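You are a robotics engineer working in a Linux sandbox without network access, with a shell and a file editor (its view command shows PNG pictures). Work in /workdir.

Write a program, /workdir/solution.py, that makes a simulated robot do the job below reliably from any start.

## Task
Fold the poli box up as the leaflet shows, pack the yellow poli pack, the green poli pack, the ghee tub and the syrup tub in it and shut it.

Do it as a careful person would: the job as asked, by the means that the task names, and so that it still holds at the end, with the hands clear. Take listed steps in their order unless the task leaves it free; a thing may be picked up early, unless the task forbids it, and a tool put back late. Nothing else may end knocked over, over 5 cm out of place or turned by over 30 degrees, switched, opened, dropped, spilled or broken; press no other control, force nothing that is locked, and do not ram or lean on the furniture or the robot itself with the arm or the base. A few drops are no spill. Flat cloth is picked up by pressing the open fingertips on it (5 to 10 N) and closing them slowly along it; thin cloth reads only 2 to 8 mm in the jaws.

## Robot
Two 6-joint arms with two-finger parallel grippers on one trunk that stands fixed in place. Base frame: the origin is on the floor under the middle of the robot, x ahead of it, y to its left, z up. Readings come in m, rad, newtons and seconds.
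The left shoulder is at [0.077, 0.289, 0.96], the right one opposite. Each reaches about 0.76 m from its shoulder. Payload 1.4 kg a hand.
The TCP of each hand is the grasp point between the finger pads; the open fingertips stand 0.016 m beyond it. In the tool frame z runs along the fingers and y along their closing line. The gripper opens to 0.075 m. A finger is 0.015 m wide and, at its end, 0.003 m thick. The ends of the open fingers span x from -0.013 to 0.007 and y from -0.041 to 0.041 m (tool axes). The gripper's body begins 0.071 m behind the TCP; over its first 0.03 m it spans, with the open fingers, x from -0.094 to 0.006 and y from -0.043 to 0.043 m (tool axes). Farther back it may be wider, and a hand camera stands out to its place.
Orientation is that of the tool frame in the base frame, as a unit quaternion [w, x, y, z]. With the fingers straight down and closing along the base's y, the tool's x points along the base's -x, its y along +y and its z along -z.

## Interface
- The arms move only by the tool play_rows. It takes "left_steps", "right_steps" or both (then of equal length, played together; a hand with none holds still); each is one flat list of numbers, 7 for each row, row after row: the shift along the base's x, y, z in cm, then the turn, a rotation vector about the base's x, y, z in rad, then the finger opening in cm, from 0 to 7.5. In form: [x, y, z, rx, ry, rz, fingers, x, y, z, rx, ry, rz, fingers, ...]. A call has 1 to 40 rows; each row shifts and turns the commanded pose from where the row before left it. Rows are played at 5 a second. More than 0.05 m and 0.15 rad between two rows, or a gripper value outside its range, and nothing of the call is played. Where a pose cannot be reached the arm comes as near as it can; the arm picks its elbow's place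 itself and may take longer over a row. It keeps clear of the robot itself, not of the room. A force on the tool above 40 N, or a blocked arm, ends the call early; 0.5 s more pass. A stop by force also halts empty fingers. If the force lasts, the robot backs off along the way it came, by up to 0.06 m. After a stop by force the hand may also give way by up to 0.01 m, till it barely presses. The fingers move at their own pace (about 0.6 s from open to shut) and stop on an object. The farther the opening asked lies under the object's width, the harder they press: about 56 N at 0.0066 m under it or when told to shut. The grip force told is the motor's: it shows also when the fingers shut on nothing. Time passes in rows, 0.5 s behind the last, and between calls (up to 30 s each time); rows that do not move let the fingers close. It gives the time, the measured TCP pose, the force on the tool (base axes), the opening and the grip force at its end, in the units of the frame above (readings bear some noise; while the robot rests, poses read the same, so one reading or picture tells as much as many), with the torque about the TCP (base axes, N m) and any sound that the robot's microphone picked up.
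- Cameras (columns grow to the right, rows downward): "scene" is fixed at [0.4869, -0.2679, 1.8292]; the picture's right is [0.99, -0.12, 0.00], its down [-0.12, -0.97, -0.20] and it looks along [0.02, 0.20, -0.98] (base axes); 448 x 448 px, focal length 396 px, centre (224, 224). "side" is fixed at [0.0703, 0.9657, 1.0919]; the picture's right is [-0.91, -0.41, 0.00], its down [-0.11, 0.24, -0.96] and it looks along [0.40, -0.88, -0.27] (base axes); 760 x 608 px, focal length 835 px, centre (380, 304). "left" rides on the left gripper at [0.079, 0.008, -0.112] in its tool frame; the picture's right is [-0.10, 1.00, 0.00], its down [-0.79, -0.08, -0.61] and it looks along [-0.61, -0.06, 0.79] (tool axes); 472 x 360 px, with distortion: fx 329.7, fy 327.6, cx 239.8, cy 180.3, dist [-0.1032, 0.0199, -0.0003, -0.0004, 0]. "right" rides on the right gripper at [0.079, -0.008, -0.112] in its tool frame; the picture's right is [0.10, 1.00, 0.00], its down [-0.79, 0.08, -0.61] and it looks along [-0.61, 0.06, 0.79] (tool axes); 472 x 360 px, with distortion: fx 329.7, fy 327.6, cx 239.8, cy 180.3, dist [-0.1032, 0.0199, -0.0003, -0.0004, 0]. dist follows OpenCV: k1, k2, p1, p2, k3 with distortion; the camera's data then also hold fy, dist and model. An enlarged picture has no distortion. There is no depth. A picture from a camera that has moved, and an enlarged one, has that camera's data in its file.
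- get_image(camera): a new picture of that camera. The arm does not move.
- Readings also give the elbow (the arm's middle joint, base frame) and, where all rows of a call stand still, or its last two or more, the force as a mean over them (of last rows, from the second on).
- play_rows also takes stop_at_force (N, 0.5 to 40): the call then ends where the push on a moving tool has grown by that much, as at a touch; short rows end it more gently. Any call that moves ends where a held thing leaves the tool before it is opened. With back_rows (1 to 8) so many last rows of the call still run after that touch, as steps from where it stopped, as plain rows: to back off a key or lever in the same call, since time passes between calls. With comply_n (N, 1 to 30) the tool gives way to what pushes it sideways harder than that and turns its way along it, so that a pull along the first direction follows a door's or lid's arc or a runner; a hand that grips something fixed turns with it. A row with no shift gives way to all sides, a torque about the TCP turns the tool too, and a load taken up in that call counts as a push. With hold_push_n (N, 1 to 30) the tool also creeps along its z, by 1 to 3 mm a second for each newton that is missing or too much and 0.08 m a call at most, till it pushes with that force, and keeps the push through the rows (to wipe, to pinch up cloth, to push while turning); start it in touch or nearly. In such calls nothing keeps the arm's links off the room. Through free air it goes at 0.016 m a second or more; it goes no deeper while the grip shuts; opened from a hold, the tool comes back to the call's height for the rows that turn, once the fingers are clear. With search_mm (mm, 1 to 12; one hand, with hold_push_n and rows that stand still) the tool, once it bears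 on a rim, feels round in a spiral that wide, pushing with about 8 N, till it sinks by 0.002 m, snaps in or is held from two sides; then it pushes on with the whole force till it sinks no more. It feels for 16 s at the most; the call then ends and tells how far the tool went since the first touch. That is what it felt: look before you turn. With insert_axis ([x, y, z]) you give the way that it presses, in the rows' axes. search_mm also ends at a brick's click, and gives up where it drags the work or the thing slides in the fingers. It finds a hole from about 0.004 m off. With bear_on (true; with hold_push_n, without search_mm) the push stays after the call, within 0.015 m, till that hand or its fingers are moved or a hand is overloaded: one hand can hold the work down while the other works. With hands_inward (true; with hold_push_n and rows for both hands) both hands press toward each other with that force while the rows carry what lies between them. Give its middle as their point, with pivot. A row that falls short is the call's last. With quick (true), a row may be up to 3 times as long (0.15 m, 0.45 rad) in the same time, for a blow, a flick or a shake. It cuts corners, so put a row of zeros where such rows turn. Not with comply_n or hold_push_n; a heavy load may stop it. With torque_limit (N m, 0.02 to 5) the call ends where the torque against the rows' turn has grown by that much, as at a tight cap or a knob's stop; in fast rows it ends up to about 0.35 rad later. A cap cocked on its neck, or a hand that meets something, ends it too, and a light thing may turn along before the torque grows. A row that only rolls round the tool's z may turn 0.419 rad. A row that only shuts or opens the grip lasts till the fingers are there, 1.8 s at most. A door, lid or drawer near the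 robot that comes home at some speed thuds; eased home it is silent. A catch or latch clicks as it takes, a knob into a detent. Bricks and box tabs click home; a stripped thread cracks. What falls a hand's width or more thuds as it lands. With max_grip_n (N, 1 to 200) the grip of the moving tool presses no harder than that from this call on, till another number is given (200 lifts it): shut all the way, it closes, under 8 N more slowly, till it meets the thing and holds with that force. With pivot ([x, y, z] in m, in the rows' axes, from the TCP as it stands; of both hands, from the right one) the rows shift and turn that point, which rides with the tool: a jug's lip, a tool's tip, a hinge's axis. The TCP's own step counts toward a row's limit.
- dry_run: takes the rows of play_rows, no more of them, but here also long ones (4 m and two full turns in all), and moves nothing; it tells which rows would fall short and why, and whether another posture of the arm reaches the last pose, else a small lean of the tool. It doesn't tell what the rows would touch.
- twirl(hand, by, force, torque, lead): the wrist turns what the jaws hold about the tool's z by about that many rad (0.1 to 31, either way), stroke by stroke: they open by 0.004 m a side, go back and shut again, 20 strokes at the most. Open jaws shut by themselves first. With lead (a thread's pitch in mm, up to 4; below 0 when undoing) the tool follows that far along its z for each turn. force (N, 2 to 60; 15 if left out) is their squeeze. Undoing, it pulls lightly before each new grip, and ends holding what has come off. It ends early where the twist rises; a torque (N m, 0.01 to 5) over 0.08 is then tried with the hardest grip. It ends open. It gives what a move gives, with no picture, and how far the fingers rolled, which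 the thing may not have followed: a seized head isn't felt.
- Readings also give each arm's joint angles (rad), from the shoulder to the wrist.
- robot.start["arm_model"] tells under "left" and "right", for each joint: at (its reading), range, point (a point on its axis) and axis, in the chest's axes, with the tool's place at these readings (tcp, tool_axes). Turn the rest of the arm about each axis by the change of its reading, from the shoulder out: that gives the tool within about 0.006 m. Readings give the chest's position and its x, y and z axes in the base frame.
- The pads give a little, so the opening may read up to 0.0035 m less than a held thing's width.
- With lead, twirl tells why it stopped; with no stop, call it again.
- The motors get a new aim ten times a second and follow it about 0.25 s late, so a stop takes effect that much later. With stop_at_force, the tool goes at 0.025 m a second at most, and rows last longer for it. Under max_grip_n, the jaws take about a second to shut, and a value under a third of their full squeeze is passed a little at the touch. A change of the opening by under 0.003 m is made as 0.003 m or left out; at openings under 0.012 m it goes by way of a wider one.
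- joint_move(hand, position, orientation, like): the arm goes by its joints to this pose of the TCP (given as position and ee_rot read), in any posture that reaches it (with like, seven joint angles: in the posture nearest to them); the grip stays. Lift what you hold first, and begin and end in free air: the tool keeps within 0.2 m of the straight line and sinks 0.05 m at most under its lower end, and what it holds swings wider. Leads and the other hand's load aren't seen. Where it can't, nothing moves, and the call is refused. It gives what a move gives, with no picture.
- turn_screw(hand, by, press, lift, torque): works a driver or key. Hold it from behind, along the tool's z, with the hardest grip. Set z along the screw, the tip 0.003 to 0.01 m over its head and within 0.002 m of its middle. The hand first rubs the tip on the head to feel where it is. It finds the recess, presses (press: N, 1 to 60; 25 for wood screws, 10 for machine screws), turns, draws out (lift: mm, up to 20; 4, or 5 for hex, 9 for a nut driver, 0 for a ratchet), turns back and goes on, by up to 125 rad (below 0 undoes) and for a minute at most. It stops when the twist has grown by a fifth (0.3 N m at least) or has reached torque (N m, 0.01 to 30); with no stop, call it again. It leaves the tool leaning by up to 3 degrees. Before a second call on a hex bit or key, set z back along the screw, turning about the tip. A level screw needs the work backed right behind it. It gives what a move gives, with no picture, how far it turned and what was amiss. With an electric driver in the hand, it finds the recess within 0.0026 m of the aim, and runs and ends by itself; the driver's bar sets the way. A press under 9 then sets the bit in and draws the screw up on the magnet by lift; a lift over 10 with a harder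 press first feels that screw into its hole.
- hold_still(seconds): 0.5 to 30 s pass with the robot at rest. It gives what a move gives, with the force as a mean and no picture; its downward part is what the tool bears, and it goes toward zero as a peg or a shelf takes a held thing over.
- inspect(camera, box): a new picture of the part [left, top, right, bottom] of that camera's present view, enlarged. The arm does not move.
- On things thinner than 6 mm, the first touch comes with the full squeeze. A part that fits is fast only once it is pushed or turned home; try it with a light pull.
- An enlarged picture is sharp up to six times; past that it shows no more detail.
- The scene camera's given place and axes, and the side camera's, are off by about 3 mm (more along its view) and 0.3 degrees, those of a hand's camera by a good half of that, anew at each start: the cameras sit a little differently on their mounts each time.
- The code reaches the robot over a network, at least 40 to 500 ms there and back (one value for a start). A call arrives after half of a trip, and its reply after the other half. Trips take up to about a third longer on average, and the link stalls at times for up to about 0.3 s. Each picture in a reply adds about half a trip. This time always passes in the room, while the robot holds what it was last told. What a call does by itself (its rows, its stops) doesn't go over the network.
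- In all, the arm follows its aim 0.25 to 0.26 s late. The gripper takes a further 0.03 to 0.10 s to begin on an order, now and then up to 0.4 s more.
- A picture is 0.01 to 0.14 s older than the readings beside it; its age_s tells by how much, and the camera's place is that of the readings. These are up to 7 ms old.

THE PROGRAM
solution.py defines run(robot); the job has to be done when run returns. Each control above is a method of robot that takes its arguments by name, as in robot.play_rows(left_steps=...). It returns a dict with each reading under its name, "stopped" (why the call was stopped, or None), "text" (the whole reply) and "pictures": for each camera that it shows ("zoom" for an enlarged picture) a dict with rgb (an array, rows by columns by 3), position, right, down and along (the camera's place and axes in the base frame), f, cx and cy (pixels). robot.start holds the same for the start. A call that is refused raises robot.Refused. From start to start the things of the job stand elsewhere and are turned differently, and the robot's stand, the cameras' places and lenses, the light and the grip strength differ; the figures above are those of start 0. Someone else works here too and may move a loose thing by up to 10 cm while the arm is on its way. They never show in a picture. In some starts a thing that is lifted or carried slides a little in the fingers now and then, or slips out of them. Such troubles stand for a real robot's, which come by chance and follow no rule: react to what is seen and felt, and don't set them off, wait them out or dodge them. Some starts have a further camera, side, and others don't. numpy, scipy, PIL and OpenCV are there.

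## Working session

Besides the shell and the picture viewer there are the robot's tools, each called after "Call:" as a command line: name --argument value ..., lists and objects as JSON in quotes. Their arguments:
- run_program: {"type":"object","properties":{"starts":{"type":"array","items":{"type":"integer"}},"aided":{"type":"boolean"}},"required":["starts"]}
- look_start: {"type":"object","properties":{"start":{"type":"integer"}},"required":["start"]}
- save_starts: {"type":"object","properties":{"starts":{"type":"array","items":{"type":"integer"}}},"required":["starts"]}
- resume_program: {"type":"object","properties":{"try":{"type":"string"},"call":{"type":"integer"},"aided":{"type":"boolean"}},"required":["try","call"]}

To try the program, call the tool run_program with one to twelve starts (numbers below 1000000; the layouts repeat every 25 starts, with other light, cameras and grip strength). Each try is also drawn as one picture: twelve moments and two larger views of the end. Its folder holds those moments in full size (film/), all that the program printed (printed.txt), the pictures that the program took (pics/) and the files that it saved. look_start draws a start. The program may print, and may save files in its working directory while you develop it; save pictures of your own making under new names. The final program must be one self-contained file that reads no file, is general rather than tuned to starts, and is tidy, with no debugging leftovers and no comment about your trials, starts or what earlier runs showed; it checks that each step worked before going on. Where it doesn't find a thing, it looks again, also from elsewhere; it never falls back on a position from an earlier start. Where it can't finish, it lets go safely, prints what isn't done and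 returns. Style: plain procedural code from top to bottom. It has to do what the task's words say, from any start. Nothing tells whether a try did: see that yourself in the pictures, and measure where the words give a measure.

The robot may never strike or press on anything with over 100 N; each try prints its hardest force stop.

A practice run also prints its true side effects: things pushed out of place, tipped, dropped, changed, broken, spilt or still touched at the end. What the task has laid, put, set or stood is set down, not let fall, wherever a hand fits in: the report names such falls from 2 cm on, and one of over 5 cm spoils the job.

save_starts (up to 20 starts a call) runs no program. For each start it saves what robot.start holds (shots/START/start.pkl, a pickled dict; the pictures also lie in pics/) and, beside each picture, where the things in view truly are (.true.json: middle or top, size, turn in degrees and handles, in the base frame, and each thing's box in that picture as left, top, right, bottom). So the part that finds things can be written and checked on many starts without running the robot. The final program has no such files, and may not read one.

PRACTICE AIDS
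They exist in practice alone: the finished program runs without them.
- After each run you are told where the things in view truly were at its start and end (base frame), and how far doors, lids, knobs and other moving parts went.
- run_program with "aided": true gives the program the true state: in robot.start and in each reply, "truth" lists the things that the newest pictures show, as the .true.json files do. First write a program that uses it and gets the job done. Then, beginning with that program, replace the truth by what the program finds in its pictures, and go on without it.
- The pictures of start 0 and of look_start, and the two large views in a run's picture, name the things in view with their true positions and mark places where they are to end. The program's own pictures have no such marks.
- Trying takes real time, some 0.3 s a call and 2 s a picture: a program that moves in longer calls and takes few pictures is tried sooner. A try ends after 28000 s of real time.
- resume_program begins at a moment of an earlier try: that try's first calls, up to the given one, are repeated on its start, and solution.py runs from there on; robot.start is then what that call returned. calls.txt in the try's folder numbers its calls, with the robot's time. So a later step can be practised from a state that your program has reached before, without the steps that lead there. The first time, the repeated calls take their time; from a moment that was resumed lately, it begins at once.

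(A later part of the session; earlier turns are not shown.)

```bash
cd /workdir; cat dev/10_geom.py dev/20_arm.py
```

```text
import numpy as np
import cv2
from scipy import ndimage
from scipy.spatial.transform import Rotation

MM = 0.001
HANDS = ("left", "right")
EX, EY, EZ = np.eye(3)
TABLE = 0.74
DOWN = np.diag([-1.0, 1.0, -1.0])
S = {}  # all that is known of the robot and the room


class Trouble(Exception):
    """The job cannot go on."""


# ---------------------------------------------------------------- geometry

def unit(v):
    return np.asarray(v, float) / np.linalg.norm(v)


def rot(v):
    return cv2.Rodrigues(np.asarray(v, float))[0]


def turn(axis, degrees):
    return rot(np.asarray(axis, float) * np.radians(degrees))


def rotvec(R):
    return Rotation.from_matrix(R).as_rotvec()


def from_quat(q):
    return Rotation.from_quat([q[1], q[2], q[3], q[0]]).as_matrix()


# ---------------------------------------------------------------- the blank
# Box frame: X across, Y from the front wall to the lid, Z up from the table; lengths in mm.

CARD = 3.0


def mirrored(points):
    return [(-x, y) for x, y in points[::-1]]


def both_halves(points):
    return points + mirrored(points)


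SIDE = [(91.5, -94), (139.6, -94), (139.6, 94), (91.5, 94)]
FRONT_EAR = [(94.8, -93.3), (94.8, -153), (127.5, -153), (137.7, -133), (137.7, -93.3)]
BACK_EAR = [(137.7, 93.3), (137.7, 128.5), (127.5, 148.3), (94.8, 148.3), (94.8, 93.3)]
WING = [(87, 151), (95, 153), (103, 158.5), (111, 167), (119, 179.5), (127, 195), (127, 305.4), (87, 321)]
# name: parent, point on the crease, axis of folding, outline (anticlockwise)
PANELS = {
    "base": (None, (0, 0), EZ, both_halves([(91.5, -96.5), (91.5, 96.5)])),
    "left side": ("base", (-91.5, 0), EY, mirrored(SIDE)),
    "right side": ("base", (91.5, 0), -EY, SIDE),
    "left front ear": ("left side", (0, -93.3), -EX, mirrored(FRONT_EAR)),
    "right front ear": ("right side", (0, -93.3), -EX, FRONT_EAR),
    "left back ear": ("left side", (0, 93.3), EX, mirrored(BACK_EAR)),
    "right back ear": ("right side", (0, 93.3), EX, BACK_EAR),
    "front wall": ("base", (0, -96.5), -EX, both_halves([(92.9, -144.5), (92.9, -96.5)])),
    "wall top": ("front wall", (0, -144.5), -EX, both_halves([(88.6, -151.5), (89, -144.5)])),
    "inner wall": ("wall top", (0, -151.5), -EX, both_halves(
        [(32.5, -198), (34, -201), (66, -201), (67.5, -198), (85.8, -198), (88.6, -151.5)])),
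    "back wall": ("base", (0, 96.5), EX, both_halves([(91.5, 96.5), (91.5, 144.6)])),
    "lid": ("back wall", (0, 144.6), EX, both_halves([(87, 144.6), (87, 327.6)])),
    "left lid wing": ("lid", (-87, 0), EY, mirrored(WING)),
    "right lid wing": ("lid", (87, 0), -EY, WING),
    "lid flap": ("lid", (0, 327.6), EX, both_halves([(82, 327.6), (70.6, 367.5)])),
}
SLOTS = [[(x - 18.5, -92.7), (x - 18.5, -88), (x + 18.5, -88), (x + 18.5, -92.7)] for x in (-50.5, 50.5)]


def panel_frames(angles):
    """For each panel (R, t), which takes its points from the flat blank to the folded box."""
    frames = {"base": (np.eye(3), np.zeros(3))}
    for name, (parent, point, axis, _) in PANELS.items():
        if parent:
            R, t = frames[parent]
            M, p = turn(axis, angles[name]), np.array([*point, CARD / 2])
            frames[name] = (R @ M, R @ (p - M @ p) + t)
    return frames


def to_world(points, box=None):
    x, y, z, yaw = S["box"] if box is None else box
    return np.asarray(points, float) * MM @ rot(EZ * yaw).T + [x, y, z]


def to_box(points):
    return (np.asarray(points, float) - S["box"][:3]) @ box_axes() / MM


def box_axes():
    return rot(EZ * S["box"][3])


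def along_outline(outline, step):
    """Points along a polygon and the outward normals there."""
    points, normals = [], []
    outline = np.array(outline, float)
    for a, b in zip(outline, np.roll(outline, -1, 0)):
        length = np.linalg.norm(b - a)
        if length > 6:
            n = max(1, int(length / step))
            points += [a + (b - a) * (k + 0.5) / n for k in range(n)]
            normals += [np.array([b[1] - a[1], a[0] - b[0]]) / length] * n
    return np.array(points), np.array(normals)


def within(outline, points):
    shape = np.array(outline, np.float32)
    return np.array([cv2.pointPolygonTest(shape, (float(x), float(y)), False) >= 0 for x, y in points])


def flat_edges():
    """Points and normals along the cut edges of the flat blank."""
    points, normals = [], []
    for _, _, _, outline in PANELS.values():
        p, n = along_outline(outline, 4)
        free = ~np.any([within(panel[3], p + n) for panel in PANELS.values()], 0)
        points.append(p[free])
        normals.append(n[free])
    for slot in SLOTS:
        p, n = along_outline(slot, 2)
        points.append(p)
        normals.append(n)
    points, normals = np.vstack(points), np.vstack(normals)
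    return np.c_[points, np.full(len(points), CARD)], np.c_[normals, np.zeros(len(points))]


# ---------------------------------------------------------------- the arms
# A pose is (place of the TCP, tool axes, opening in mm, force and moment that the tool exerts), all as they truly are.

JOINTS = [0, 1, 3, 4, 5, 6]
TIP = 16.0  # mm from the TCP to the fingertips
UPPER_ARM, FOREARM, WRIST_LENGTH, ELBOW_OFFSET = 0.264, 0.2523, 0.074, 0.24
WRIST = np.array([-0.044, 0.0, -0.1663])  # where the last two axes meet, in the tool frame
LINK_WEIGHTS = np.array([0.0, 13.7, 9.8, 4.4, 3.9, 6.9])
STIFFNESS = np.array([80.0, 80.0, 80.0, 10.0, 10.0, 10.0])
FRICTION = np.radians(0.22)  # how far a joint trails its command
LOAD_FLEX = np.radians([0, 0.01, 0.1, 0.6, 0.6, 0])  # how far a link gives beyond its motor, per N m
NO_LOAD = np.zeros(6)
# joint offsets, joint flex per N m, shift and turn of the camera on its mount
ARM_GUESS = np.r_[np.zeros(6), np.radians([0, 0.07, 0.3, 0.7, 0.65, 0]), np.zeros(6)]
ARM_DOUBT = np.r_[np.radians([1, 1.5, 1.5, 2, 2, 3]), np.radians([1e-3, 0.04, 0.12, 0.35, 0.3, 1e-3]),
                  [0.0015] * 3, [0.003] * 3]


def forward(hand, q):
    """The tool's place and axes, and the joints' points and axes, at one or many sets of joint angles."""
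    foot, side = S["feet"][hand]
    yaw, lean, bend, pitch, sway, roll = np.moveaxis(q, -1, 0)[..., None]
    h, a = np.cos(yaw) * EX + np.sin(side * yaw) * EY, np.cos(yaw) * EY - np.sin(side * yaw) * EX
    pitch = lean + bend + pitch
    upper, fore, d = (np.sin(t) * h + np.cos(t) * EZ for t in (lean, lean + bend - ELBOW_OFFSET, pitch))
    n = np.sin(pitch) * EZ - np.cos(pitch) * h
    z = np.sin(sway) * d + side * np.cos(sway) * a
    y = np.sin(sway) * a - side * np.cos(sway) * d
    c, s = np.cos(roll), np.sin(side * roll)
    R = np.stack([s * y - c * n, c * y + s * n, z], -1)
    points = foot + np.cumsum(np.stack([0 * h, 0.02 * h, UPPER_ARM * upper, FOREARM * fore, WRIST_LENGTH * d, 0 * h], -2), -2)
    return points[..., 5, :] - R @ WRIST, R, points, np.stack([side * EZ + 0 * h, a, a, a, -side * n, side * z], -2)


def inverse(hand, p, R):
    """Joint angles for one or many tool poses, and the room (rad) left to the joints' ends."""
    foot, side = S["feet"][hand]
    z = R[..., 2]
    wrist = p + R @ WRIST
    h = (wrist - foot) * [1, 1, 0]
    h /= np.linalg.norm(h, axis=-1, keepdims=True)
    a = np.cross(EZ, h)
    pitch = np.arctan2((z * h).sum(-1), z[..., 2]) % (2 * np.pi)
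    d = np.sin(pitch)[..., None] * h + np.cos(pitch)[..., None] * EZ
    shoulder, knuckle = foot + 0.02 * h, wrist - WRIST_LENGTH * d
    v = knuckle - shoulder
    span = np.linalg.norm(v, axis=-1)
    lean = np.arctan2((v * h).sum(-1), v[..., 2]) - np.arccos(
        np.clip((span ** 2 + UPPER_ARM ** 2 - FOREARM ** 2) / (2 * span * UPPER_ARM), -1, 1))
    bend = np.arccos(np.clip((span ** 2 - UPPER_ARM ** 2 - FOREARM ** 2) / (2 * UPPER_ARM * FOREARM), -1, 1))
    n = np.cross(d, a)
    roll = np.arctan2((R[..., 1] * n).sum(-1), -(R[..., 0] * n).sum(-1))
    q = np.stack([side * np.arctan2(h[..., 1], h[..., 0]), lean, bend + ELBOW_OFFSET, pitch - lean - bend - ELBOW_OFFSET,
                  np.pi / 2 - side * np.arcsin(np.clip((z * a).sum(-1), -1, 1)), side * roll], -1)
    room = np.minimum(q - S["ranges"][hand][:, 0], S["ranges"][hand][:, 1] - q).min(-1)
    return q, np.minimum(room, (UPPER_ARM + FOREARM - span) * 8)


def jacobian(hand, q):
    p, _, points, axes = forward(hand, q)
    return np.concatenate([np.cross(axes, p[..., None, :] - points), axes], -1)


def joint_errors(hand, q, load=NO_LOAD, cal=None):
    """By how much the joints truly stand beyond their readings."""
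    cal = S["cal"][hand] if cal is None else cal
    p, R, points, axes = forward(hand, q)
    centres = np.vstack([(points[:4] + points[1:5]) / 2, points[5] + np.outer([0.035, 0.065], R[:, 2])])
    moments = np.cumsum((centres * LINK_WEIGHTS[:, None])[::-1], 0)[::-1]
    weights = np.cumsum(LINK_WEIGHTS[::-1])[::-1]
    torques = (np.cross(moments - points * weights[:, None], -EZ) * axes).sum(1)
    return cal[:6] + cal[6:12] * torques - LOAD_FLEX * (np.c_[np.cross(axes, p - points), axes] @ load)


def joints(hand, reply=None):
    return np.array((reply or S["reply"])[hand + "_joint angles"])[JOINTS]


def read_pose(hand):
    return np.array(S["reply"][hand + "_position"]), from_quat(S["reply"][hand + "_ee_rot"])


def gap(hand):
    return S["reply"][hand + "_finger_gap"] / MM


def felt(hand):
    """The force and moment that the tool exerts, from how far the joints stay behind their commands."""
    q = joints(hand)
    J = jacobian(hand, q)
    torques = STIFFNESS * (inverse(hand, *S["sent"][hand])[0] - q - S["lead"][hand])
    scale = np.diag([1, 1, 1, 0.05, 0.05, 0.05]) * 20
    A = J @ scale / (STIFFNESS * FRICTION)[:, None]
    return scale @ np.linalg.solve(A.T @ A + np.eye(6), A.T @ (torques / (STIFFNESS * FRICTION)))


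def true_pose(hand):
    q = joints(hand)
    return (*forward(hand, q + joint_errors(hand, q, felt(hand)))[:2], gap(hand), NO_LOAD)


def rebase(hand):
    """Take up the robot's own view that the hand is commanded to where it stands."""
    S["sent"][hand], S["lead"][hand] = read_pose(hand), np.zeros(6)
    S["aim"][hand] = true_pose(hand)


def begin(robot):
    start = robot.start
    S.update(robot=robot, reply=start, feet={}, ranges={}, cal={}, aim={}, sent={}, lead={}, unsure=set())
    for hand in HANDS:
        model = start["arm_model"][hand]
        S["feet"][hand] = np.add(start["chest position"], [*model["point"][0][:2], 0]), model["axis"][0][2]
        S["ranges"][hand] = np.array(model["range"])[JOINTS]
        S["cal"][hand] = ARM_GUESS.copy()
        rebase(hand)


def between(a, b, s):
    """The pose at the fraction s of the way from a to b."""
    return a[0] + (b[0] - a[0]) * s, rot(rotvec(b[1] @ a[1].T) * s) @ a[1], a[2] + (b[2] - a[2]) * s, a[3] + (b[3] - a[3]) * s


def line(a, b, step=35.0, rows=1):
    """Rows from pose a to pose b, at most step mm apart."""
    angle = np.linalg.norm(rotvec(b[1] @ a[1].T))
    n = int(np.ceil(max(rows, np.linalg.norm(b[0] - a[0]) / (step * MM), angle / min(0.12, step * 0.012),
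                        np.linalg.norm(b[3][:3] - a[3][:3]) / 1.5)))
    return [between(a, b, (k + 1) / n) for k in range(n)]


def play(paths, **options):
    """Move the hands through poses, one a row. Gives the reason if the move was cut short."""
    count = max(len(path) for path in paths.values())
    for first in range(0, count, 40):
        steps = {}
        for hand, path in paths.items():
            (p0, R0), flat = S["sent"][hand], []
            q = inverse(hand, *S["aim"][hand][:2])[0]
            for k in range(first, min(first + 40, count)):
                p, R, opening, load = S["aim"][hand] = path[min(k, len(path) - 1)]
                before, q = q, inverse(hand, p, R)[0]
                S["lead"][hand] = np.clip(S["lead"][hand] + 2 * (q - before), -FRICTION, FRICTION)
                command = q - joint_errors(hand, q, load) + jacobian(hand, q) @ load / STIFFNESS + S["lead"][hand]
                command = np.clip(command, S["ranges"][hand][:, 0] + [0, 0, 0.3, 0, 0, 0], S["ranges"][hand][:, 1])
                p, R = forward(hand, command)[:2]
                shift, spin = p - p0, rotvec(R @ R0.T)
                shift *= min(1.0, 0.049 / (np.linalg.norm(shift) + 1e-9))
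                spin *= min(1.0, 0.148 / (np.linalg.norm(spin) + 1e-9))
                flat += [*(shift * 100), *spin, np.clip(opening / 10, 0, 7.5)]
                p0, R0 = p0 + shift, rot(spin) @ R0
            S["sent"][hand] = p0, R0
            steps[hand + "_steps"] = [float(v) for v in flat]
        S["reply"] = S["robot"].play_rows(**steps, **options)
        if S["reply"]["stopped"] or "hand out of reach" in S["reply"]["text"]:
            for hand in paths:
                opening = S["aim"][hand][2]
                rebase(hand)
                S["unsure"].add(hand)
                S["aim"][hand] = (*S["aim"][hand][:2], opening, NO_LOAD)
            print("short:", [l[-150:] for l in S["reply"]["text"].splitlines() if "reach" in l or "stopped" in l])
            return S["reply"]["stopped"] or "out of reach"
    return None


def move(hand, *poses, step=35.0, rows=1, **options):
    path, last = [], S["aim"][hand]
    for pose in poses:
        path += line(last, pose, step, rows)
        last = pose
    return play({hand: path}, **options)


def tool(point, axes, opening, at=(0, 0, TIP), force=(0, 0, 0), moment=(0, 0, 0)):
    """The pose that has the tool's point `at` (mm) at `point` and exerts a force there; all else in the box frame."""
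    B, arm = box_axes(), axes @ np.asarray(at, float)
    load = np.r_[B @ force, B @ (np.cross(arm * MM, force) + moment)]
    return to_world(np.asarray(point, float) - arm), B @ axes, float(opening), load


def heading(hand, p):
    v = p - S["feet"][hand][0]
    return np.degrees(np.arctan2(v[1], v[0]))


def pose_at(hand, q, opening):
    return (*forward(hand, q)[:2], opening, NO_LOAD)


def swing(hand, q0, q1, opening):
    """Rows that turn the joints evenly from q0 to q1."""
    way = np.linalg.norm(forward(hand, q0)[0] - forward(hand, q1)[0])
    n = int(np.ceil(max(way / 0.03, np.abs(q1 - q0).sum() / 0.16, np.abs(q1 - q0).max() / 0.1, 1)))
    return [pose_at(hand, q0 + (q1 - q0) * (k + 1) / n, opening) for k in range(n)]


def raised(pose, height):
    return pose[0] + EZ * max(0.0, TABLE + height * MM - pose[0][2]), pose[1], pose[2], NO_LOAD
```

```bash
cd /workdir; cat dev/25_plan.py
```

```text
# ---------------------------------------------------------------- keeping clear
# The arms are modelled as balls, obstacles as convex solids (A, b), which hold the points x with A x <= b.

# x, y, z and radius in the tool frame (mm); a finger's y counts from its pad
FINGER_BALLS = np.array([
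    (-1, 2, 11, 5), (3, 3, -2, 5), (-17, 3, -1, 6), (2, 5, -20, 7), (-31, 5, -19, 8), (0, 7, -40, 9), (-24, 7, -42, 12),
    (-48, 7, -36, 10), (-70, 8, -52, 11), (-88, 9, -58, 11), (-6, 11, -60, 14)], float)
HAND_BALLS = np.array([
    (-10, 30, -80, 20), (-10, -30, -80, 20), (-80, 32, -76, 22), (-80, -32, -76, 22), (-44, 24, -80, 24), (-44, -24, -80, 24),
    (-44, 0, -118, 33), (-74, 0, -98, 20), (88, 0, -113, 24), (48, 0, -119, 12), (12, 0, -124, 12)], float)
RADII = MM * np.r_[FINGER_BALLS[:, 3], FINGER_BALLS[:, 3], HAND_BALLS[:, 3], 35, 38, 50, [36] * 6]
TIP_BALLS = [0, len(FINGER_BALLS)]
BIG_BALLS = np.r_[TIP_BALLS, 6, 6 + len(FINGER_BALLS), np.flatnonzero(RADII > 0.0125)]
FRONT_BALLS = np.arange(2 * len(FINGER_BALLS) + len(HAND_BALLS))
PARKED = np.array([-0.5, -0.55, 1.28, 1.45, np.pi / 2, 0.0])


def other(hand):
    return HANDS[1 - HANDS.index(hand)]


def block(centre, axes, half):
    A = np.vstack([axes.T, -axes.T])
    return A, A @ centre + np.r_[half, half]


SHELF = block(np.array([0.06, 0, 0.841]), np.eye(3), [0.12, 0.438, 0.063])


def slab(name, frames):
    """A panel of the box as an obstacle."""
    outline = cv2.convexHull(np.array(PANELS[name][3], np.float32))[:, 0].astype(float)
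    sides = np.roll(outline, -1, 0) - outline
    A = np.vstack([np.c_[sides[:, 1], -sides[:, 0], 0 * sides[:, 0]] / np.linalg.norm(sides, axis=1)[:, None], EZ, -EZ])
    b = np.r_[(A[:-2, :2] * outline).sum(1), CARD, 0] * MM
    R, t = frames[name]
    A = A @ (box_axes() @ R).T
    return A, b + A @ to_world(t)


def panels(skip=(), **changes):
    """The raised panels as obstacles."""
    frames = panel_frames({**S["angles"], **changes})
    return [slab(name, frames) for name, (R, t) in frames.items() if name not in skip and (R[2, 2] < 0.99 or t[2] > 8)]


def balls(hand, q, opening):
    """The middles of the arm's balls, at one or many sets of joint angles."""
    p, R, points, axes = forward(hand, q)
    finger = FINGER_BALLS[:, :3] + np.asarray(opening, float)[..., None, None] / 2 * EY
    local = np.concatenate([finger, finger * [1, -1, 1], HAND_BALLS[:, :3] + 0 * finger[..., :1, :]], -2) * MM
    elbow, knuckle, wrist = (points[..., k, :] for k in (2, 3, 4))
    above = np.cross(knuckle - elbow, axes[..., 1, :]) / FOREARM
    links = [wrist, wrist - S["feet"][hand][1] * 0.066 * axes[..., 4, :], knuckle + 0.15 * (wrist - knuckle)]
    links += [knuckle + (elbow - knuckle) * s + 0.018 * above for s in (0.15, 0.3, 0.45, 0.6, 0.8, 1)]
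    return np.concatenate([p[..., None, :] + local @ np.swapaxes(R, -1, -2), np.stack(links, -2)], -2), points


def distance(middles, solid):
    return ((middles @ solid[0].T - solid[1]).max(-1) - RADII).min(-1)


def stacked(paths):
    return [np.array([[pose[k] for pose in path] for path in paths]) for k in range(4)]


def assess(hand, paths, solids):
    """For paths of equal length: the least clearance (mm), and the balls as they stand and as they are commanded."""
    return assess_stacked(hand, *stacked(paths), solids)


def assess_stacked(hand, p, R, opening, load, solids):
    q, room = inverse(hand, p, R)
    command = q + (jacobian(hand, q) @ load[..., None])[..., 0] / STIFFNESS
    room = np.minimum(room, np.minimum(command - S["ranges"][hand][:, 0], S["ranges"][hand][:, 1] - command).min(-1))
    (middles, points), (sent, _) = balls(hand, q, opening), balls(hand, command, opening)
    gaps = [(room - 0.03) * 0.25, (room > 0.03) - 0.5, np.delete(middles[..., 2] - RADII, TIP_BALLS, -1).min(-1) - TABLE + 0.012]
    gaps.append(2 * (0.1 - np.linalg.norm(forward(hand, command)[0] - p, axis=-1)))
    gaps += [distance(middles, solid) for solid in (SHELF, *S["room"].values(), *solids)] + [distance(sent, SHELF) - 0.012]
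    upper_arm = np.stack([points[..., 1, :] + (points[..., 2, :] - points[..., 1, :]) * s for s in (-0.15, 0.1, 0.35, 0.6)], -2)
    own = np.linalg.norm(middles[..., FRONT_BALLS, None, :] - upper_arm[..., None, :, :], axis=-1).min(-1)
    gaps.append((own - RADII[FRONT_BALLS]).min(-1) - 0.05)
    return np.min(gaps, (0, 2)) / MM, np.concatenate([middles, sent], 1)


def apart(one, many):
    """The least distance (mm) between the balls of one path and those of each of many paths."""
    a, b = one[:, BIG_BALLS].reshape(-1, 3), many[:, :, BIG_BALLS]
    d = np.sqrt(np.maximum((a * a).sum(1) + (b * b).sum(-1)[..., None] - 2 * b @ a.T, 0)) - np.tile(RADII[BIG_BALLS], len(one))
    return (d.min(-1) - RADII[BIG_BALLS]).min((1, 2)) / MM


def rank(options, solids, enough=20):
    """Options are (cost, hand, path, details). Gives those that are clear, best first, with merit and balls."""
    ranked = []
    for hand in HANDS:
        own = [option for option in options if option[1] == hand]
        if own:
            gaps, middles = assess(hand, [option[2] for option in own], solids)
            ranked += [(min(g, enough) - option[0], option, m) for g, m, option in zip(gaps, middles, own) if g > 0]
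    return sorted(ranked, key=lambda entry: -entry[0])


def choose(works, holds):
    """The best pair of ranked options, one for each hand, in which the arms keep apart and the blank does not spin."""
    best = (-np.inf, None, None)
    for hand in HANDS:
        partners = [entry for entry in holds if entry[1][1] != hand]
        if not partners:
            continue
        merits, middles = np.array([entry[0] for entry in partners]), np.array([entry[2] for entry in partners])
        for merit, option, own in [entry for entry in works if entry[1][1] == hand][:40]:
            twist = np.abs([np.cross(p - middles[:, 0, 0], load[:3])[:, 2] + load[5] for p, _, _, load in option[2]]).max(0)
            total = merit + merits - 40 * np.maximum(twist - 0.2, 0)
            fit = np.flatnonzero((twist < 0.5) & (total + 30 > best[0]))[:250]
            if len(fit):
                gaps = apart(own, middles[fit])
                total = np.where(gaps > 0, total[fit] + np.minimum(gaps, 30), -np.inf)
                if total.max() > best[0]:
                    best = total.max(), option, partners[fit[total.argmax()]][1]
    return best


def plan(job):
    """A job gives options for the working hand and for the holding one, each with their obstacles."""
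    works, obstacles, holds, hold_obstacles = job()
    ranked = rank(works, obstacles)
    if not ranked:
        return -np.inf, None, None
    return choose(ranked, rank(holds, hold_obstacles)) if holds else (ranked[0][0] + 50, ranked[0][1], None)


def travel(hand, pose, height=90, solids=None, **options):
    """Go up, across by the joints, and down to a pose, by the lowest way that is clear."""
    start = S["aim"][hand]
    rest = assess(other(hand), [[S["aim"][other(hand)]]], [])[1]
    solids = panels() if solids is None and "box" in S else solids or []
    best = (-np.inf, None)
    for lift in (height, height + 50, height + 110, height + 170):
        q0, q1 = (np.clip(inverse(hand, *raised(a, lift)[:2])[0], *S["ranges"][hand].T) for a in (start, pose))
        middle = (q0 + q1) / 2
        for via in (middle, middle - [0, 0.35, 0, -0.2, 0, 0], (middle + PARKED) / 2):
            across = swing(hand, q0, via, pose[2]) + swing(hand, via, q1, pose[2])
            middles = balls(hand, inverse(hand, *(np.array([a[k] for a in across]) for k in (0, 1)))[0], [a[2] for a in across])[0]
            clear = min(min(distance(middles, solid).min() for solid in (SHELF, *S["room"].values(), *solids)) / MM,
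                        apart(middles, rest)[0], ((middles[..., 2] - RADII).min() - TABLE) / MM - 25, 25)
            if clear > best[0] + 2:
                best = clear, line(start, pose_at(hand, q0, start[2])) + across
            if clear >= 25:
                break
        if best[0] >= 25:
            break
    if best[0] < 5:
        print("tight travel", hand, best[0])
    return play({hand: best[1] + line(best[1][-1], pose, 25)}, **options)


def park(hand):
    """Lift the hand and put it out of the way."""
    travel(hand, pose_at(hand, PARKED, S["aim"][hand][2]), 130)
    if hand in S["unsure"]:
        p, R = S["sent"][hand]
        S["reply"] = S["robot"].joint_move(hand=hand, position=p.tolist(), like=S["reply"][hand + "_joint angles"],
                                           orientation=np.roll(Rotation.from_matrix(R).as_quat(), 1).tolist())
        S["unsure"].discard(hand)


def retract():
    """Draw both hands up from wherever they are, and turn them aside."""
    paths = {}
    for hand in HANDS:
        high = np.r_[joints(hand)[0], PARKED[1:]]
        paths[hand] = swing(hand, joints(hand), high, 75.0) + swing(hand, high, PARKED, 75.0)
    if play(paths):
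        for hand in HANDS:
            park(hand)
```

```bash
cd /workdir; cat dev/30_see.py dev/40_cal.py dev/42_room.py
```

```text
# ---------------------------------------------------------------- pictures

def camera_of(picture):
    cam = dict(picture)
    cam["position"] = np.array(picture["position"], float)
    cam["axes"] = Rotation.from_matrix(np.array([picture[k] for k in ("right", "down", "along")], float).T).as_matrix()
    return cam


def moved(cam, M, t):
    return dict(cam, position=M @ cam["position"] + t, axes=M @ cam["axes"])


def nudged(cam, v):
    """The camera shifted and turned by v, in its own axes."""
    return dict(cam, position=cam["position"] + cam["axes"] @ v[:3], axes=cam["axes"] @ rot(v[3:]))


def project(cam, points):
    """Pixel indices of points; those far outside the view land outside the picture."""
    d = (points - cam["position"]) @ cam["axes"]
    depth = np.maximum(d[..., 2], 0.005)
    x, y = d[..., 0] / depth, d[..., 1] / depth
    if cam.get("dist") is not None:
        r2 = np.minimum(x * x + y * y, 1.6)
        gain = 1 + cam["dist"][0] * r2 + cam["dist"][1] * r2 * r2
        x, y = x * gain, y * gain
    return np.stack([cam["f"] * x + cam["cx"] - 0.5, cam.get("fy", cam["f"]) * y + cam["cy"] - 0.5], -1)


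def sample(image, uv):
    return ndimage.map_coordinates(image, [uv[..., 1], uv[..., 0]], order=1)


def gripper_parts(opening):
    """Corners (tool frame, mm) of convex pieces that make up the gripper."""
    parts = []
    for s in (-1, 1):
        g = opening / 2
        parts.append([(x, s * (g + y), z) for x, y, z in (
            (-8, 0, 16), (6, 0, 16), (-8, 3, 16), (6, 3, 16), (-56, 0, -37), (-56, 16, -37),
            (8, 0, -71), (8, 26, -71), (-94, 0, -71), (-94, 26, -71), (-94, 0, -58), (-94, 26, -58))])
    parts.append([(x, y, z) for x in (-94, 8) for y in (-52, 52) for z in (-71, -100)])
    return [np.array(part, float) for part in parts]


def paint(mask, cam, corners):
    """Mark what a convex thing covers in a picture."""
    points = np.vstack([np.linspace(a, b, 4) for a in corners for b in corners])
    points = points[(points - cam["position"]) @ cam["axes"][:, 2] > 0.012]
    if len(points) > 2:
        hull = cv2.convexHull(np.clip(project(cam, points), -3000, 3000).astype(np.int32))
        cv2.fillConvexPoly(mask, hull, 1)


def hand_picture(hand):
    """A picture of a hand's camera, placed by the readings, with its own fingers masked."""
    cam = camera_of(S["robot"].get_image(camera=hand)["pictures"][hand])
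    p, R = read_pose(hand)
    mask = np.zeros(cam["rgb"].shape[:2], np.uint8)
    for part in gripper_parts(gap(hand)):
        paint(mask, cam, p + part * MM @ R.T)
    cam.update(hand=hand, q=joints(hand), tool=(p, R), hidden=cv2.dilate(mask, np.ones((15, 15))) > 0)
    return cam


def corrected(cam, cal=None):
    """A camera put where it truly is."""
    if "hand" in cam:
        cal = S["cal"][cam["hand"]] if cal is None else cal
        p0, R0 = cam["tool"]
        p1, R1 = forward(cam["hand"], cam["q"] + joint_errors(cam["hand"], cam["q"], cal=cal))[:2]
        return nudged(moved(cam, R1 @ R0.T, p1 - R1 @ R0.T @ p0), cal[12:])
    return nudged(cam, S["cal"]["scene"] if cal is None else cal)


def scene_picture(points=None):
    """A picture of the scene camera, enlarged to the given points."""
    if points is None:
        cam = camera_of(S["robot"].get_image(camera="scene")["pictures"]["scene"])
    else:
        uv = project(S["scene"], points)
        size = S["scene"]["rgb"].shape[0]
        half = int(np.clip((uv.max(0) - uv.min(0)).max() / 2 + 6, size / 12, size / 2))
        u, v = np.clip((uv.max(0) + uv.min(0)) / 2, half, size - half).astype(int).tolist()
        reply = S["robot"].inspect(camera="scene", box=[u - half, v - half, u + half, v + half])
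        cam = camera_of(reply["pictures"]["zoom"])
    cam["hidden"] = np.zeros(cam["rgb"].shape[:2], bool)
    return cam


def slopes(cam, blur=0.8):
    """The gradient of the logarithm of the blue channel, in which card stands out against wood."""
    gy, gx = np.gradient(ndimage.gaussian_filter(np.log(cam["rgb"][..., 2].astype(np.float32) + 20), blur))
    gx[cam["hidden"]] = gy[cam["hidden"]] = 0
    return gx, gy


PLAN = (0.0, -0.8, 0.003, 334, 534)  # the table plan: x and y of its corner, m a cell, cells along x and y


def plan_points(z):
    x, y = np.meshgrid(np.arange(PLAN[3]), np.arange(PLAN[4]), indexing="ij")
    return np.stack([PLAN[0] + x * PLAN[2], PLAN[1] + y * PLAN[2], np.full(x.shape, z)], -1)


def plan_view(cam, z):
    """The picture laid on the level plane at height z."""
    uv = project(cam, plan_points(z)).astype(np.float32)
    return cv2.remap(np.ascontiguousarray(cam["rgb"]), uv[..., 0], uv[..., 1], cv2.INTER_LINEAR).astype(np.float32)


def find_blank(cam, table):
    """Search the whole table for the flat blank's outline. Gives its pose and how well it fits."""
    view = plan_view(cam, table + CARD * MM)
    pale = ndimage.gaussian_filter(np.log((view[..., 2] + 8) / (view[..., 0] + 8)) + 0.4 * np.log(view[..., 1] + 8), 0.7)
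    dark = ndimage.binary_dilation(view.max(2) < 40, iterations=1)
    gx, gy = np.gradient(pale)
    weight = ~dark / np.sqrt(gx ** 2 + gy ** 2 + 0.04 ** 2)
    gx, gy = (np.pad(g * weight, 140).astype(np.float32) for g in (gx, gy))
    points, normals = flat_edges()
    best = (-1.0, None)
    for degrees in np.arange(-180, 180, 2.0):
        M = turn(EZ, degrees)
        cells, n = np.round(points @ M.T * MM / PLAN[2]).astype(int) + 140, normals @ M.T
        score = 0
        for g, k in ((gx, 0), (gy, 1)):
            kernel = np.zeros((281, 281), np.float32)
            np.add.at(kernel, (cells[:, 0], cells[:, 1]), -n[:, k])
            score = score + cv2.matchTemplate(g, kernel, cv2.TM_CCORR)
        i, j = np.unravel_index(score.argmax(), score.shape)
        if score[i, j] > best[0]:
            best = score[i, j], np.array([PLAN[0] + i * PLAN[2], PLAN[1] + j * PLAN[2], table, np.radians(degrees)])
    return best[1], best[0] / len(points)


# ---------------------------------------------------------------- calibration on the flat blank

def edge_normals(cam, points, normals):
    """Pixels of edge points, and the unit normals of the edges in the picture."""
    uv = project(cam, points)
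    out = project(cam, points + normals * MM) - uv
    tangent = project(cam, points + np.cross(normals, EZ) * MM) - uv
    across = np.c_[tangent[:, 1], -tangent[:, 0]]
    across *= np.sign((across * out).sum(1))[:, None] / (np.linalg.norm(across, axis=1)[:, None] + 1e-9)
    return uv, across


def fit_blank(cam, reach, doubt):
    """Turn and shift a camera till the flat blank's edges fall on those in its picture.

    Gives the camera, the information matrix of its pose and the number of edge points that were found.
    """
    points, normals = S["flat edges"]
    points, normals = to_world(points), normals @ box_axes().T
    d = (points - cam["position"]) @ cam["axes"]
    seen = (d[:, 2] > 0.03) & (np.linalg.norm(d, axis=1) < 1.5 * d[:, 2])
    points, normals = points[seen], normals[seen]
    gx, gy = slopes(cam)
    wide_x, wide_y = slopes(cam, 1.7)
    size = np.array(gx.shape[::-1])
    uv, across = edge_normals(cam, points, normals)
    centre, span = np.array([cam["cx"], cam["cy"]]), np.arange(-reach, reach + 1, 2)
    shifts = np.stack(np.meshgrid(span, span), -1).reshape(-1, 2)
    best = (-1e9, 0.0, (0, 0))
    for roll in np.radians(np.arange(-(reach // 6), reach // 6 + 1)) * ("hand" in cam):
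        px = np.round((uv - centre) @ rot(EZ * roll)[:2, :2].T + centre + shifts[:, None]).astype(int)
        inside = ((px >= 0) & (px < size)).all(-1)
        px[~inside] = 0
        fall = -(wide_x[px[..., 1], px[..., 0]] * across[:, 0] + wide_y[px[..., 1], px[..., 0]] * across[:, 1])
        score = (np.clip(fall, -0.02, 0.04) * inside).sum(1)
        best = max(best, (score.max(), roll, tuple(shifts[score.argmax()])))
    v = np.array([0, 0, 0, best[2][1] / cam["f"], -best[2][0] / cam["f"], -best[1]])
    prior = np.diag(np.asarray(doubt) ** -2.0)
    for width in (8, 6, 4, 3, 2, 2):
        uv, across = edge_normals(nudged(cam, v), points, normals)
        offsets = np.arange(-width, width + 0.1, 0.25)
        probe = uv[:, None] + offsets[:, None] * across[:, None]
        fall = -(sample(gx, probe) * across[:, :1] + sample(gy, probe) * across[:, 1:])
        peak = fall.argmax(1)
        found = (fall.max(1) > 0.025) & (peak > 0) & (peak < len(offsets) - 1)
        J = np.stack([((project(nudged(cam, v + e * 1e-4), points) - uv) * across).sum(1) / 1e-4 for e in np.eye(6)], 1)
        step = np.zeros(6)
        for _ in range(5):
            weight = found / (1 + ((offsets[peak] - J @ step) / (width / 4)) ** 2)
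            information = J.T @ (J * weight[:, None])
            step = np.linalg.solve(information + prior, J.T @ (weight * offsets[peak]) - prior @ v)
        v += step
    return nudged(cam, v), information, int((weight > 0.4).sum())


def in_box_frame(cam, box):
    R = rot(EZ * box[3])
    return R.T @ (cam["position"] - box[:3]), R.T @ cam["axes"]


def sight_blank(cam, reach):
    """Measure where a camera stands to the blank, and keep that for the calibration."""
    fitted, information, count = fit_blank(corrected(cam), reach, [0.01] * 3 + [0.06] * 3)
    if count < 50:
        return False
    slack = np.diag(np.array([0.0005] * 3 + [0.0018] * 3) ** 2) * ("hand" in cam)
    spread = np.linalg.inv(information + np.eye(6) * 1e-3) + slack
    bare = {k: cam[k] for k in ("position", "axes", "hand", "q", "tool") if k in cam}
    S["sights"].append((bare, in_box_frame(fitted, S["box"]), np.linalg.cholesky(np.linalg.inv(spread)).T))
    return True


def solve_calibration():
    """The errors of the arms and cameras and the blank's pose that explain all sights best."""
    slots = {"left": np.arange(18), "right": np.arange(18, 36), "scene": np.arange(36, 42)}
    guess = np.r_[ARM_GUESS, ARM_GUESS, np.zeros(6), S["box"][:2], TABLE, S["box"][3]]
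    doubt = np.r_[ARM_DOUBT, ARM_DOUBT, 0.003, 0.003, 0.006, [0.005] * 3, 0.1, 0.1, 0.002, 0.5]
    x = np.r_[S["cal"]["left"], S["cal"]["right"], S["cal"]["scene"], S["box"]]

    def miss(x, cam, seen, scale):
        p, R = in_box_frame(corrected(cam, x[slots[cam.get("hand", "scene")]]), x[42:])
        return scale @ np.r_[seen[1].T @ (p - seen[0]), rotvec(seen[1].T @ R)]

    for _ in range(3):
        A, b = np.diag(doubt ** -2.0), (guess - x) / doubt ** 2
        for sight in S["sights"]:
            r, J = miss(x, *sight), np.zeros((6, len(x)))
            for k in np.r_[slots[sight[0].get("hand", "scene")], 42:46]:
                J[:, k] = (miss(x + np.eye(len(x))[k] * 1e-5, *sight) - r) / 1e-5
            weight = 1 / (1 + r @ r / 60)
            A, b = A + weight * J.T @ J, b - weight * J.T @ r
        x = x + np.linalg.solve(A, b)
    S["cal"].update({name: x[index] for name, index in slots.items()})
    S["box"] = x[42:]
    return [float(np.linalg.norm(miss(x, *sight))) for sight in S["sights"]]


CAMERA = np.array([79.0, 0.0, -112.0])


def calibrate(hand, count):
    """Look at the blank from poses that differ in all joints."""
    rng, poses = np.random.default_rng(0), []
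    for _ in range(1500):
        target = to_world([rng.uniform(-90, 90), rng.uniform(-130, 60), 0])
        R = (turn(EZ, heading(hand, target)) @ turn(EY, rng.uniform(-50, 15)) @ turn(EX, rng.uniform(-35, 35))
             @ turn(EZ, rng.uniform(-90, 90)) @ DOWN)
        look = R @ unit([-0.4, 0, 0.9])
        eye = target - look * rng.uniform(0.21, 0.30)
        p = eye - R @ CAMERA * MM
        if look[2] > -0.7 or eye[0] < 0.23 or p[0] < 0.25 or p[2] < TABLE + 0.085:
            continue
        q, room = inverse(hand, p, R)
        if room > 0.05 and abs(q[5]) < 1.7 and abs(q[3]) < 1.4 and q[2] > 0.45 and assess(hand, [[(p, R, 75.0, NO_LOAD)]], [])[0] > 20:
            poses.append((q, p, R))
        if len(poses) == 50:
            break
    chosen = poses[:1]
    while len(chosen) < min(count, len(poses)):
        chosen.append(max(poses, key=lambda a: min(np.linalg.norm((a[0] - b[0]) * [2, 2, 1, 2, 2, 1]) for b in chosen)))
    for k, (q, p, R) in enumerate(sorted(chosen, key=lambda a: a[0][5])):
        travel(hand, (p, R, 75.0, NO_LOAD), 130 if k == 0 else 0)
        if sight_blank(hand_picture(hand), 36 if k < 2 else 18):
            misses = solve_calibration()
    print(hand, np.round(misses[-count:]))



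# ---------------------------------------------------------------- the room

LEAFLET = np.array([0.21, 0.185, 0.258])  # half its width, and how far back and up its sheet slopes


def robot_mask(cam, reply):
    """What the robot covers in a picture of the scene camera."""
    mask = np.zeros(cam["rgb"].shape[:2], np.uint8)
    paint(mask, cam, np.array([(x, y, z) for x in (-0.06, 0.18) for y in (-0.44, 0.44) for z in (0.779, 0.9)]))
    for hand in HANDS:
        middles, points = balls(hand, joints(hand, reply), reply[hand + "_finger_gap"] / MM)
        upper_arm = np.linspace(points[1] - 0.05 * EZ, points[2], 9)
        for middle, radius in zip([*middles, *upper_arm], [*RADII, *[0.05] * 9]):
            size = (radius + 0.012) * cam["f"] / ((middle - cam["position"]) @ cam["axes"][:, 2])
            cv2.circle(mask, project(cam, middle).round().astype(int).tolist(), int(size) + 1, 1, -1)
    return mask > 0


def cells(points):
    """Indices of points in the table plan."""
    index = np.round((np.asarray(points)[..., :2] - PLAN[:2]) / PLAN[2]).astype(int)
    return tuple(np.moveaxis(np.clip(index, 0, np.array(PLAN[3:]) - 1), -1, 0))


def fill(outlines):
    """The cells of the table plan within polygons."""
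    mask = np.zeros(PLAN[3:], np.uint8)
    for outline in outlines:
        cv2.fillPoly(mask, [np.round((np.asarray(outline)[:, :2] - PLAN[:2]) / PLAN[2]).astype(np.int32)[:, ::-1].copy()], 1)
    return mask > 0


def largest(mask):
    labels = ndimage.label(mask)[0]
    return mask & (labels == np.argmax(np.r_[0, np.bincount(labels.ravel())[1:]]))


def rectangle(mask):
    """The middle, the axes and the half sizes of the least rectangle about cells of the plan."""
    middle, size, degrees = cv2.minAreaRect((np.argwhere(mask) * PLAN[2] + PLAN[:2]).astype(np.float32))
    return np.array([*middle, TABLE]), turn(EZ, degrees), np.array(size) / 2


def find_leaflet(cams, blank):
    """The middle of the foot of the leaflet's sheet and the way it faces, or None."""
    def rim(out):
        u, v = np.linspace(-0.95, 0.95, 14), np.linspace(0.05, 0.7, 6)
        sides = [np.c_[0 * v + sign * (1 + out), v, v] for sign in (-1, 1)]
        return np.vstack([np.c_[u, 0 * u - out, 0 * u + max(0, -out)], *sides]) * LEAFLET

    u, v = (g.ravel() for g in np.meshgrid(np.linspace(-0.8, 0.8, 6), [0.2, 0.45, 0.7]))
    inner, outer = np.vstack([rim(-0.025), rim(-0.06), np.c_[u, v, v] * LEAFLET]), np.vstack([rim(0.03), rim(0.12)])
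    maps = []
    for cam in cams:
        rgb = cam["rgb"].astype(np.float32) / S["paper"]
        white = (rgb[..., 2] > 0.9 * rgb[..., 0]) & (rgb.min(2) > 0.55)
        white = ndimage.gaussian_filter(ndimage.binary_closing(white, iterations=2) * 2.0 - 1, 1.2)
        own = np.zeros(white.shape, np.uint8)
        cv2.fillConvexPoly(own, cv2.convexHull(project(cam, plan_points(TABLE)[blank]).astype(np.int32)), 1)
        maps.append(np.where(cam["hidden"], 0, np.where(own, -1, white)))
    white = np.pad(np.sum(maps, 0) / np.maximum(np.sum(np.array(maps) != 0, 0), 1), 1)

    def score(poses):
        c, s = np.cos(poses[:, 2:]), np.sin(poses[:, 2:])
        total = 0
        for sign, P in ((1, inner), (-1, outer)):
            world = np.stack([poses[:, :1] + c * P[:, 0] - s * P[:, 1], poses[:, 1:2] + s * P[:, 0] + c * P[:, 1], TABLE + P[:, 2] + 0 * c], -1)
            px = np.clip(project(cams[0], world).round().astype(int) + 1, 0, len(white) - 1)
            total = total + sign * white[px[..., 1], px[..., 0]].sum(1)
        return total

    poses = np.mgrid[0.25:1.0:0.02, -0.5:0.8:0.02, -2.2:0.3:0.08].reshape(3, -1).T
    for step in (0.005, 0.002, 0.002):
        poses = poses[score(poses).argmax()] + np.mgrid[-3:4, -3:4, -3:4].reshape(3, -1).T * step * np.array([1, 1, 4])
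    scores = score(poses)
    return poses[scores.argmax()] if scores.max() > 30 else None


def read_room(cams):
    """From pictures of the flat blank on its table: where the table is, and what stands on it."""
    blank = fill([to_world(np.c_[panel[3], np.zeros(len(panel[3]))]) for panel in PANELS.values()])
    views = np.array([plan_view(cam, TABLE) for cam in cams])
    seen = np.array([plan_view(dict(cam, rgb=~cam["hidden"] * np.float32(1)), TABLE) > 0.99 for cam in cams])
    view = ndimage.gaussian_filter(np.where(seen[-1, ..., None], views[-1], views[0]), (1, 1, 0)) + 4
    seen = seen.any(0)
    S["paper"] = np.median(view[blank & seen], 0)
    tint = np.log(view[..., ::2] / view[..., 1:2])
    ring = ndimage.binary_dilation(blank, iterations=12) & ~ndimage.binary_dilation(blank, iterations=3) & seen
    wood = np.median(tint[ring & (tint[..., 0] - tint[..., 1] > np.log(S["paper"][0] / S["paper"][2]) + 0.12)], 0)
    table = seen & (np.abs(tint - wood) < [0.11, 0.13]).all(-1) & (view[..., 1] > 0.22 * S["paper"][1])
    table = ndimage.binary_opening(table | ndimage.binary_dilation(blank, iterations=2), iterations=2)
    labels = ndimage.label(table)[0]
    table &= np.bincount(labels.ravel())[labels] > 2500
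    sure = table & ~ndimage.binary_dilation(blank, iterations=3) | ndimage.binary_erosion(blank, iterations=12)
    top = fill([cv2.convexHull((np.argwhere(sure) * PLAN[2] + PLAN[:2]).astype(np.float32))[:, 0]])
    teal = seen & top & (tint[..., 0] - np.log(S["paper"][0] / S["paper"][1]) < -0.3)
    S["tray"] = rectangle(teal & ndimage.binary_fill_holes(largest(ndimage.binary_closing(teal, iterations=3))))
    middle, axes, half = S["tray"]
    S["room"] = {"tray": block(middle, axes, [*half, 0.04])}
    feet = [middle + np.array([(1, 1), (1, -1), (-1, -1), (-1, 1)]) * half @ axes[:, :2].T]
    leaflet = find_leaflet(cams, blank)
    if leaflet is not None:
        foot, M = np.array([*leaflet[:2], TABLE]), rot(EZ * leaflet[2])
        A, b = block(foot + M @ (LEAFLET * [0, 0.5, 0.5]), M, LEAFLET * [1, 0.55, 0.53])
        face = M @ unit([0, -LEAFLET[2], LEAFLET[1]])
        S["room"]["leaflet"] = np.vstack([A, face]), np.r_[b, face @ foot + 0.005]
        feet.append(foot + np.array([(1, 0, 0), (1, 1, 0), (-1, 1, 0), (-1, 0, 0)]) * LEAFLET @ M.T)
    things = ndimage.binary_opening(top & seen & ~table & (np.abs(tint - wood) > 0.2).any(-1), iterations=5)
    trunk = np.linalg.norm(plan_points(0), axis=-1) < 0.11
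    S["free"] = ndimage.distance_transform_edt(~(fill(feet) | things | trunk)) * PLAN[2] / MM
    S["top"] = ndimage.distance_transform_edt(top) * PLAN[2] / MM
    return table, things, feet


def outline_points(angles, names=PANELS, step=15):
    """Points along the edges of the panels, in the box frame."""
    frames, points = panel_frames(angles), []
    for name in names:
        flat = np.vstack([along_outline(PANELS[name][3], step)[0], PANELS[name][3]])
        points.append(np.c_[flat, np.full(len(flat), CARD / 2)] @ frames[name][0].T + frames[name][1])
    return np.vstack(points)


def placed(points, boxes):
    """Points of the box frame in the base frame, for each of many poses of the box."""
    c, s, (x, y, z) = np.cos(boxes[:, 3:]), np.sin(boxes[:, 3:]), np.asarray(points, float).T * MM
    return np.stack([c * x - s * y, s * x + c * y, z + 0 * c], -1) + boxes[:, None, :3]


def elbow_room(boxes, points):
    """How far (mm) the box's points keep from all things, and its base from the table's edge, at many poses."""
    world = placed(points, boxes)
    gaps = [S["free"][cells(world[:, points[:, 2] < 45])].min(1)]
    for A, b in (SHELF, *S["room"].values()):
        gaps.append((world @ A.T - b).max(-1).min(1) / MM)
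    gaps.append(S["top"][cells(placed([(x, y, 0) for x in (-60, 60) for y in (-60, 60)], boxes))].min(1))
    return np.min(gaps, 0)
```

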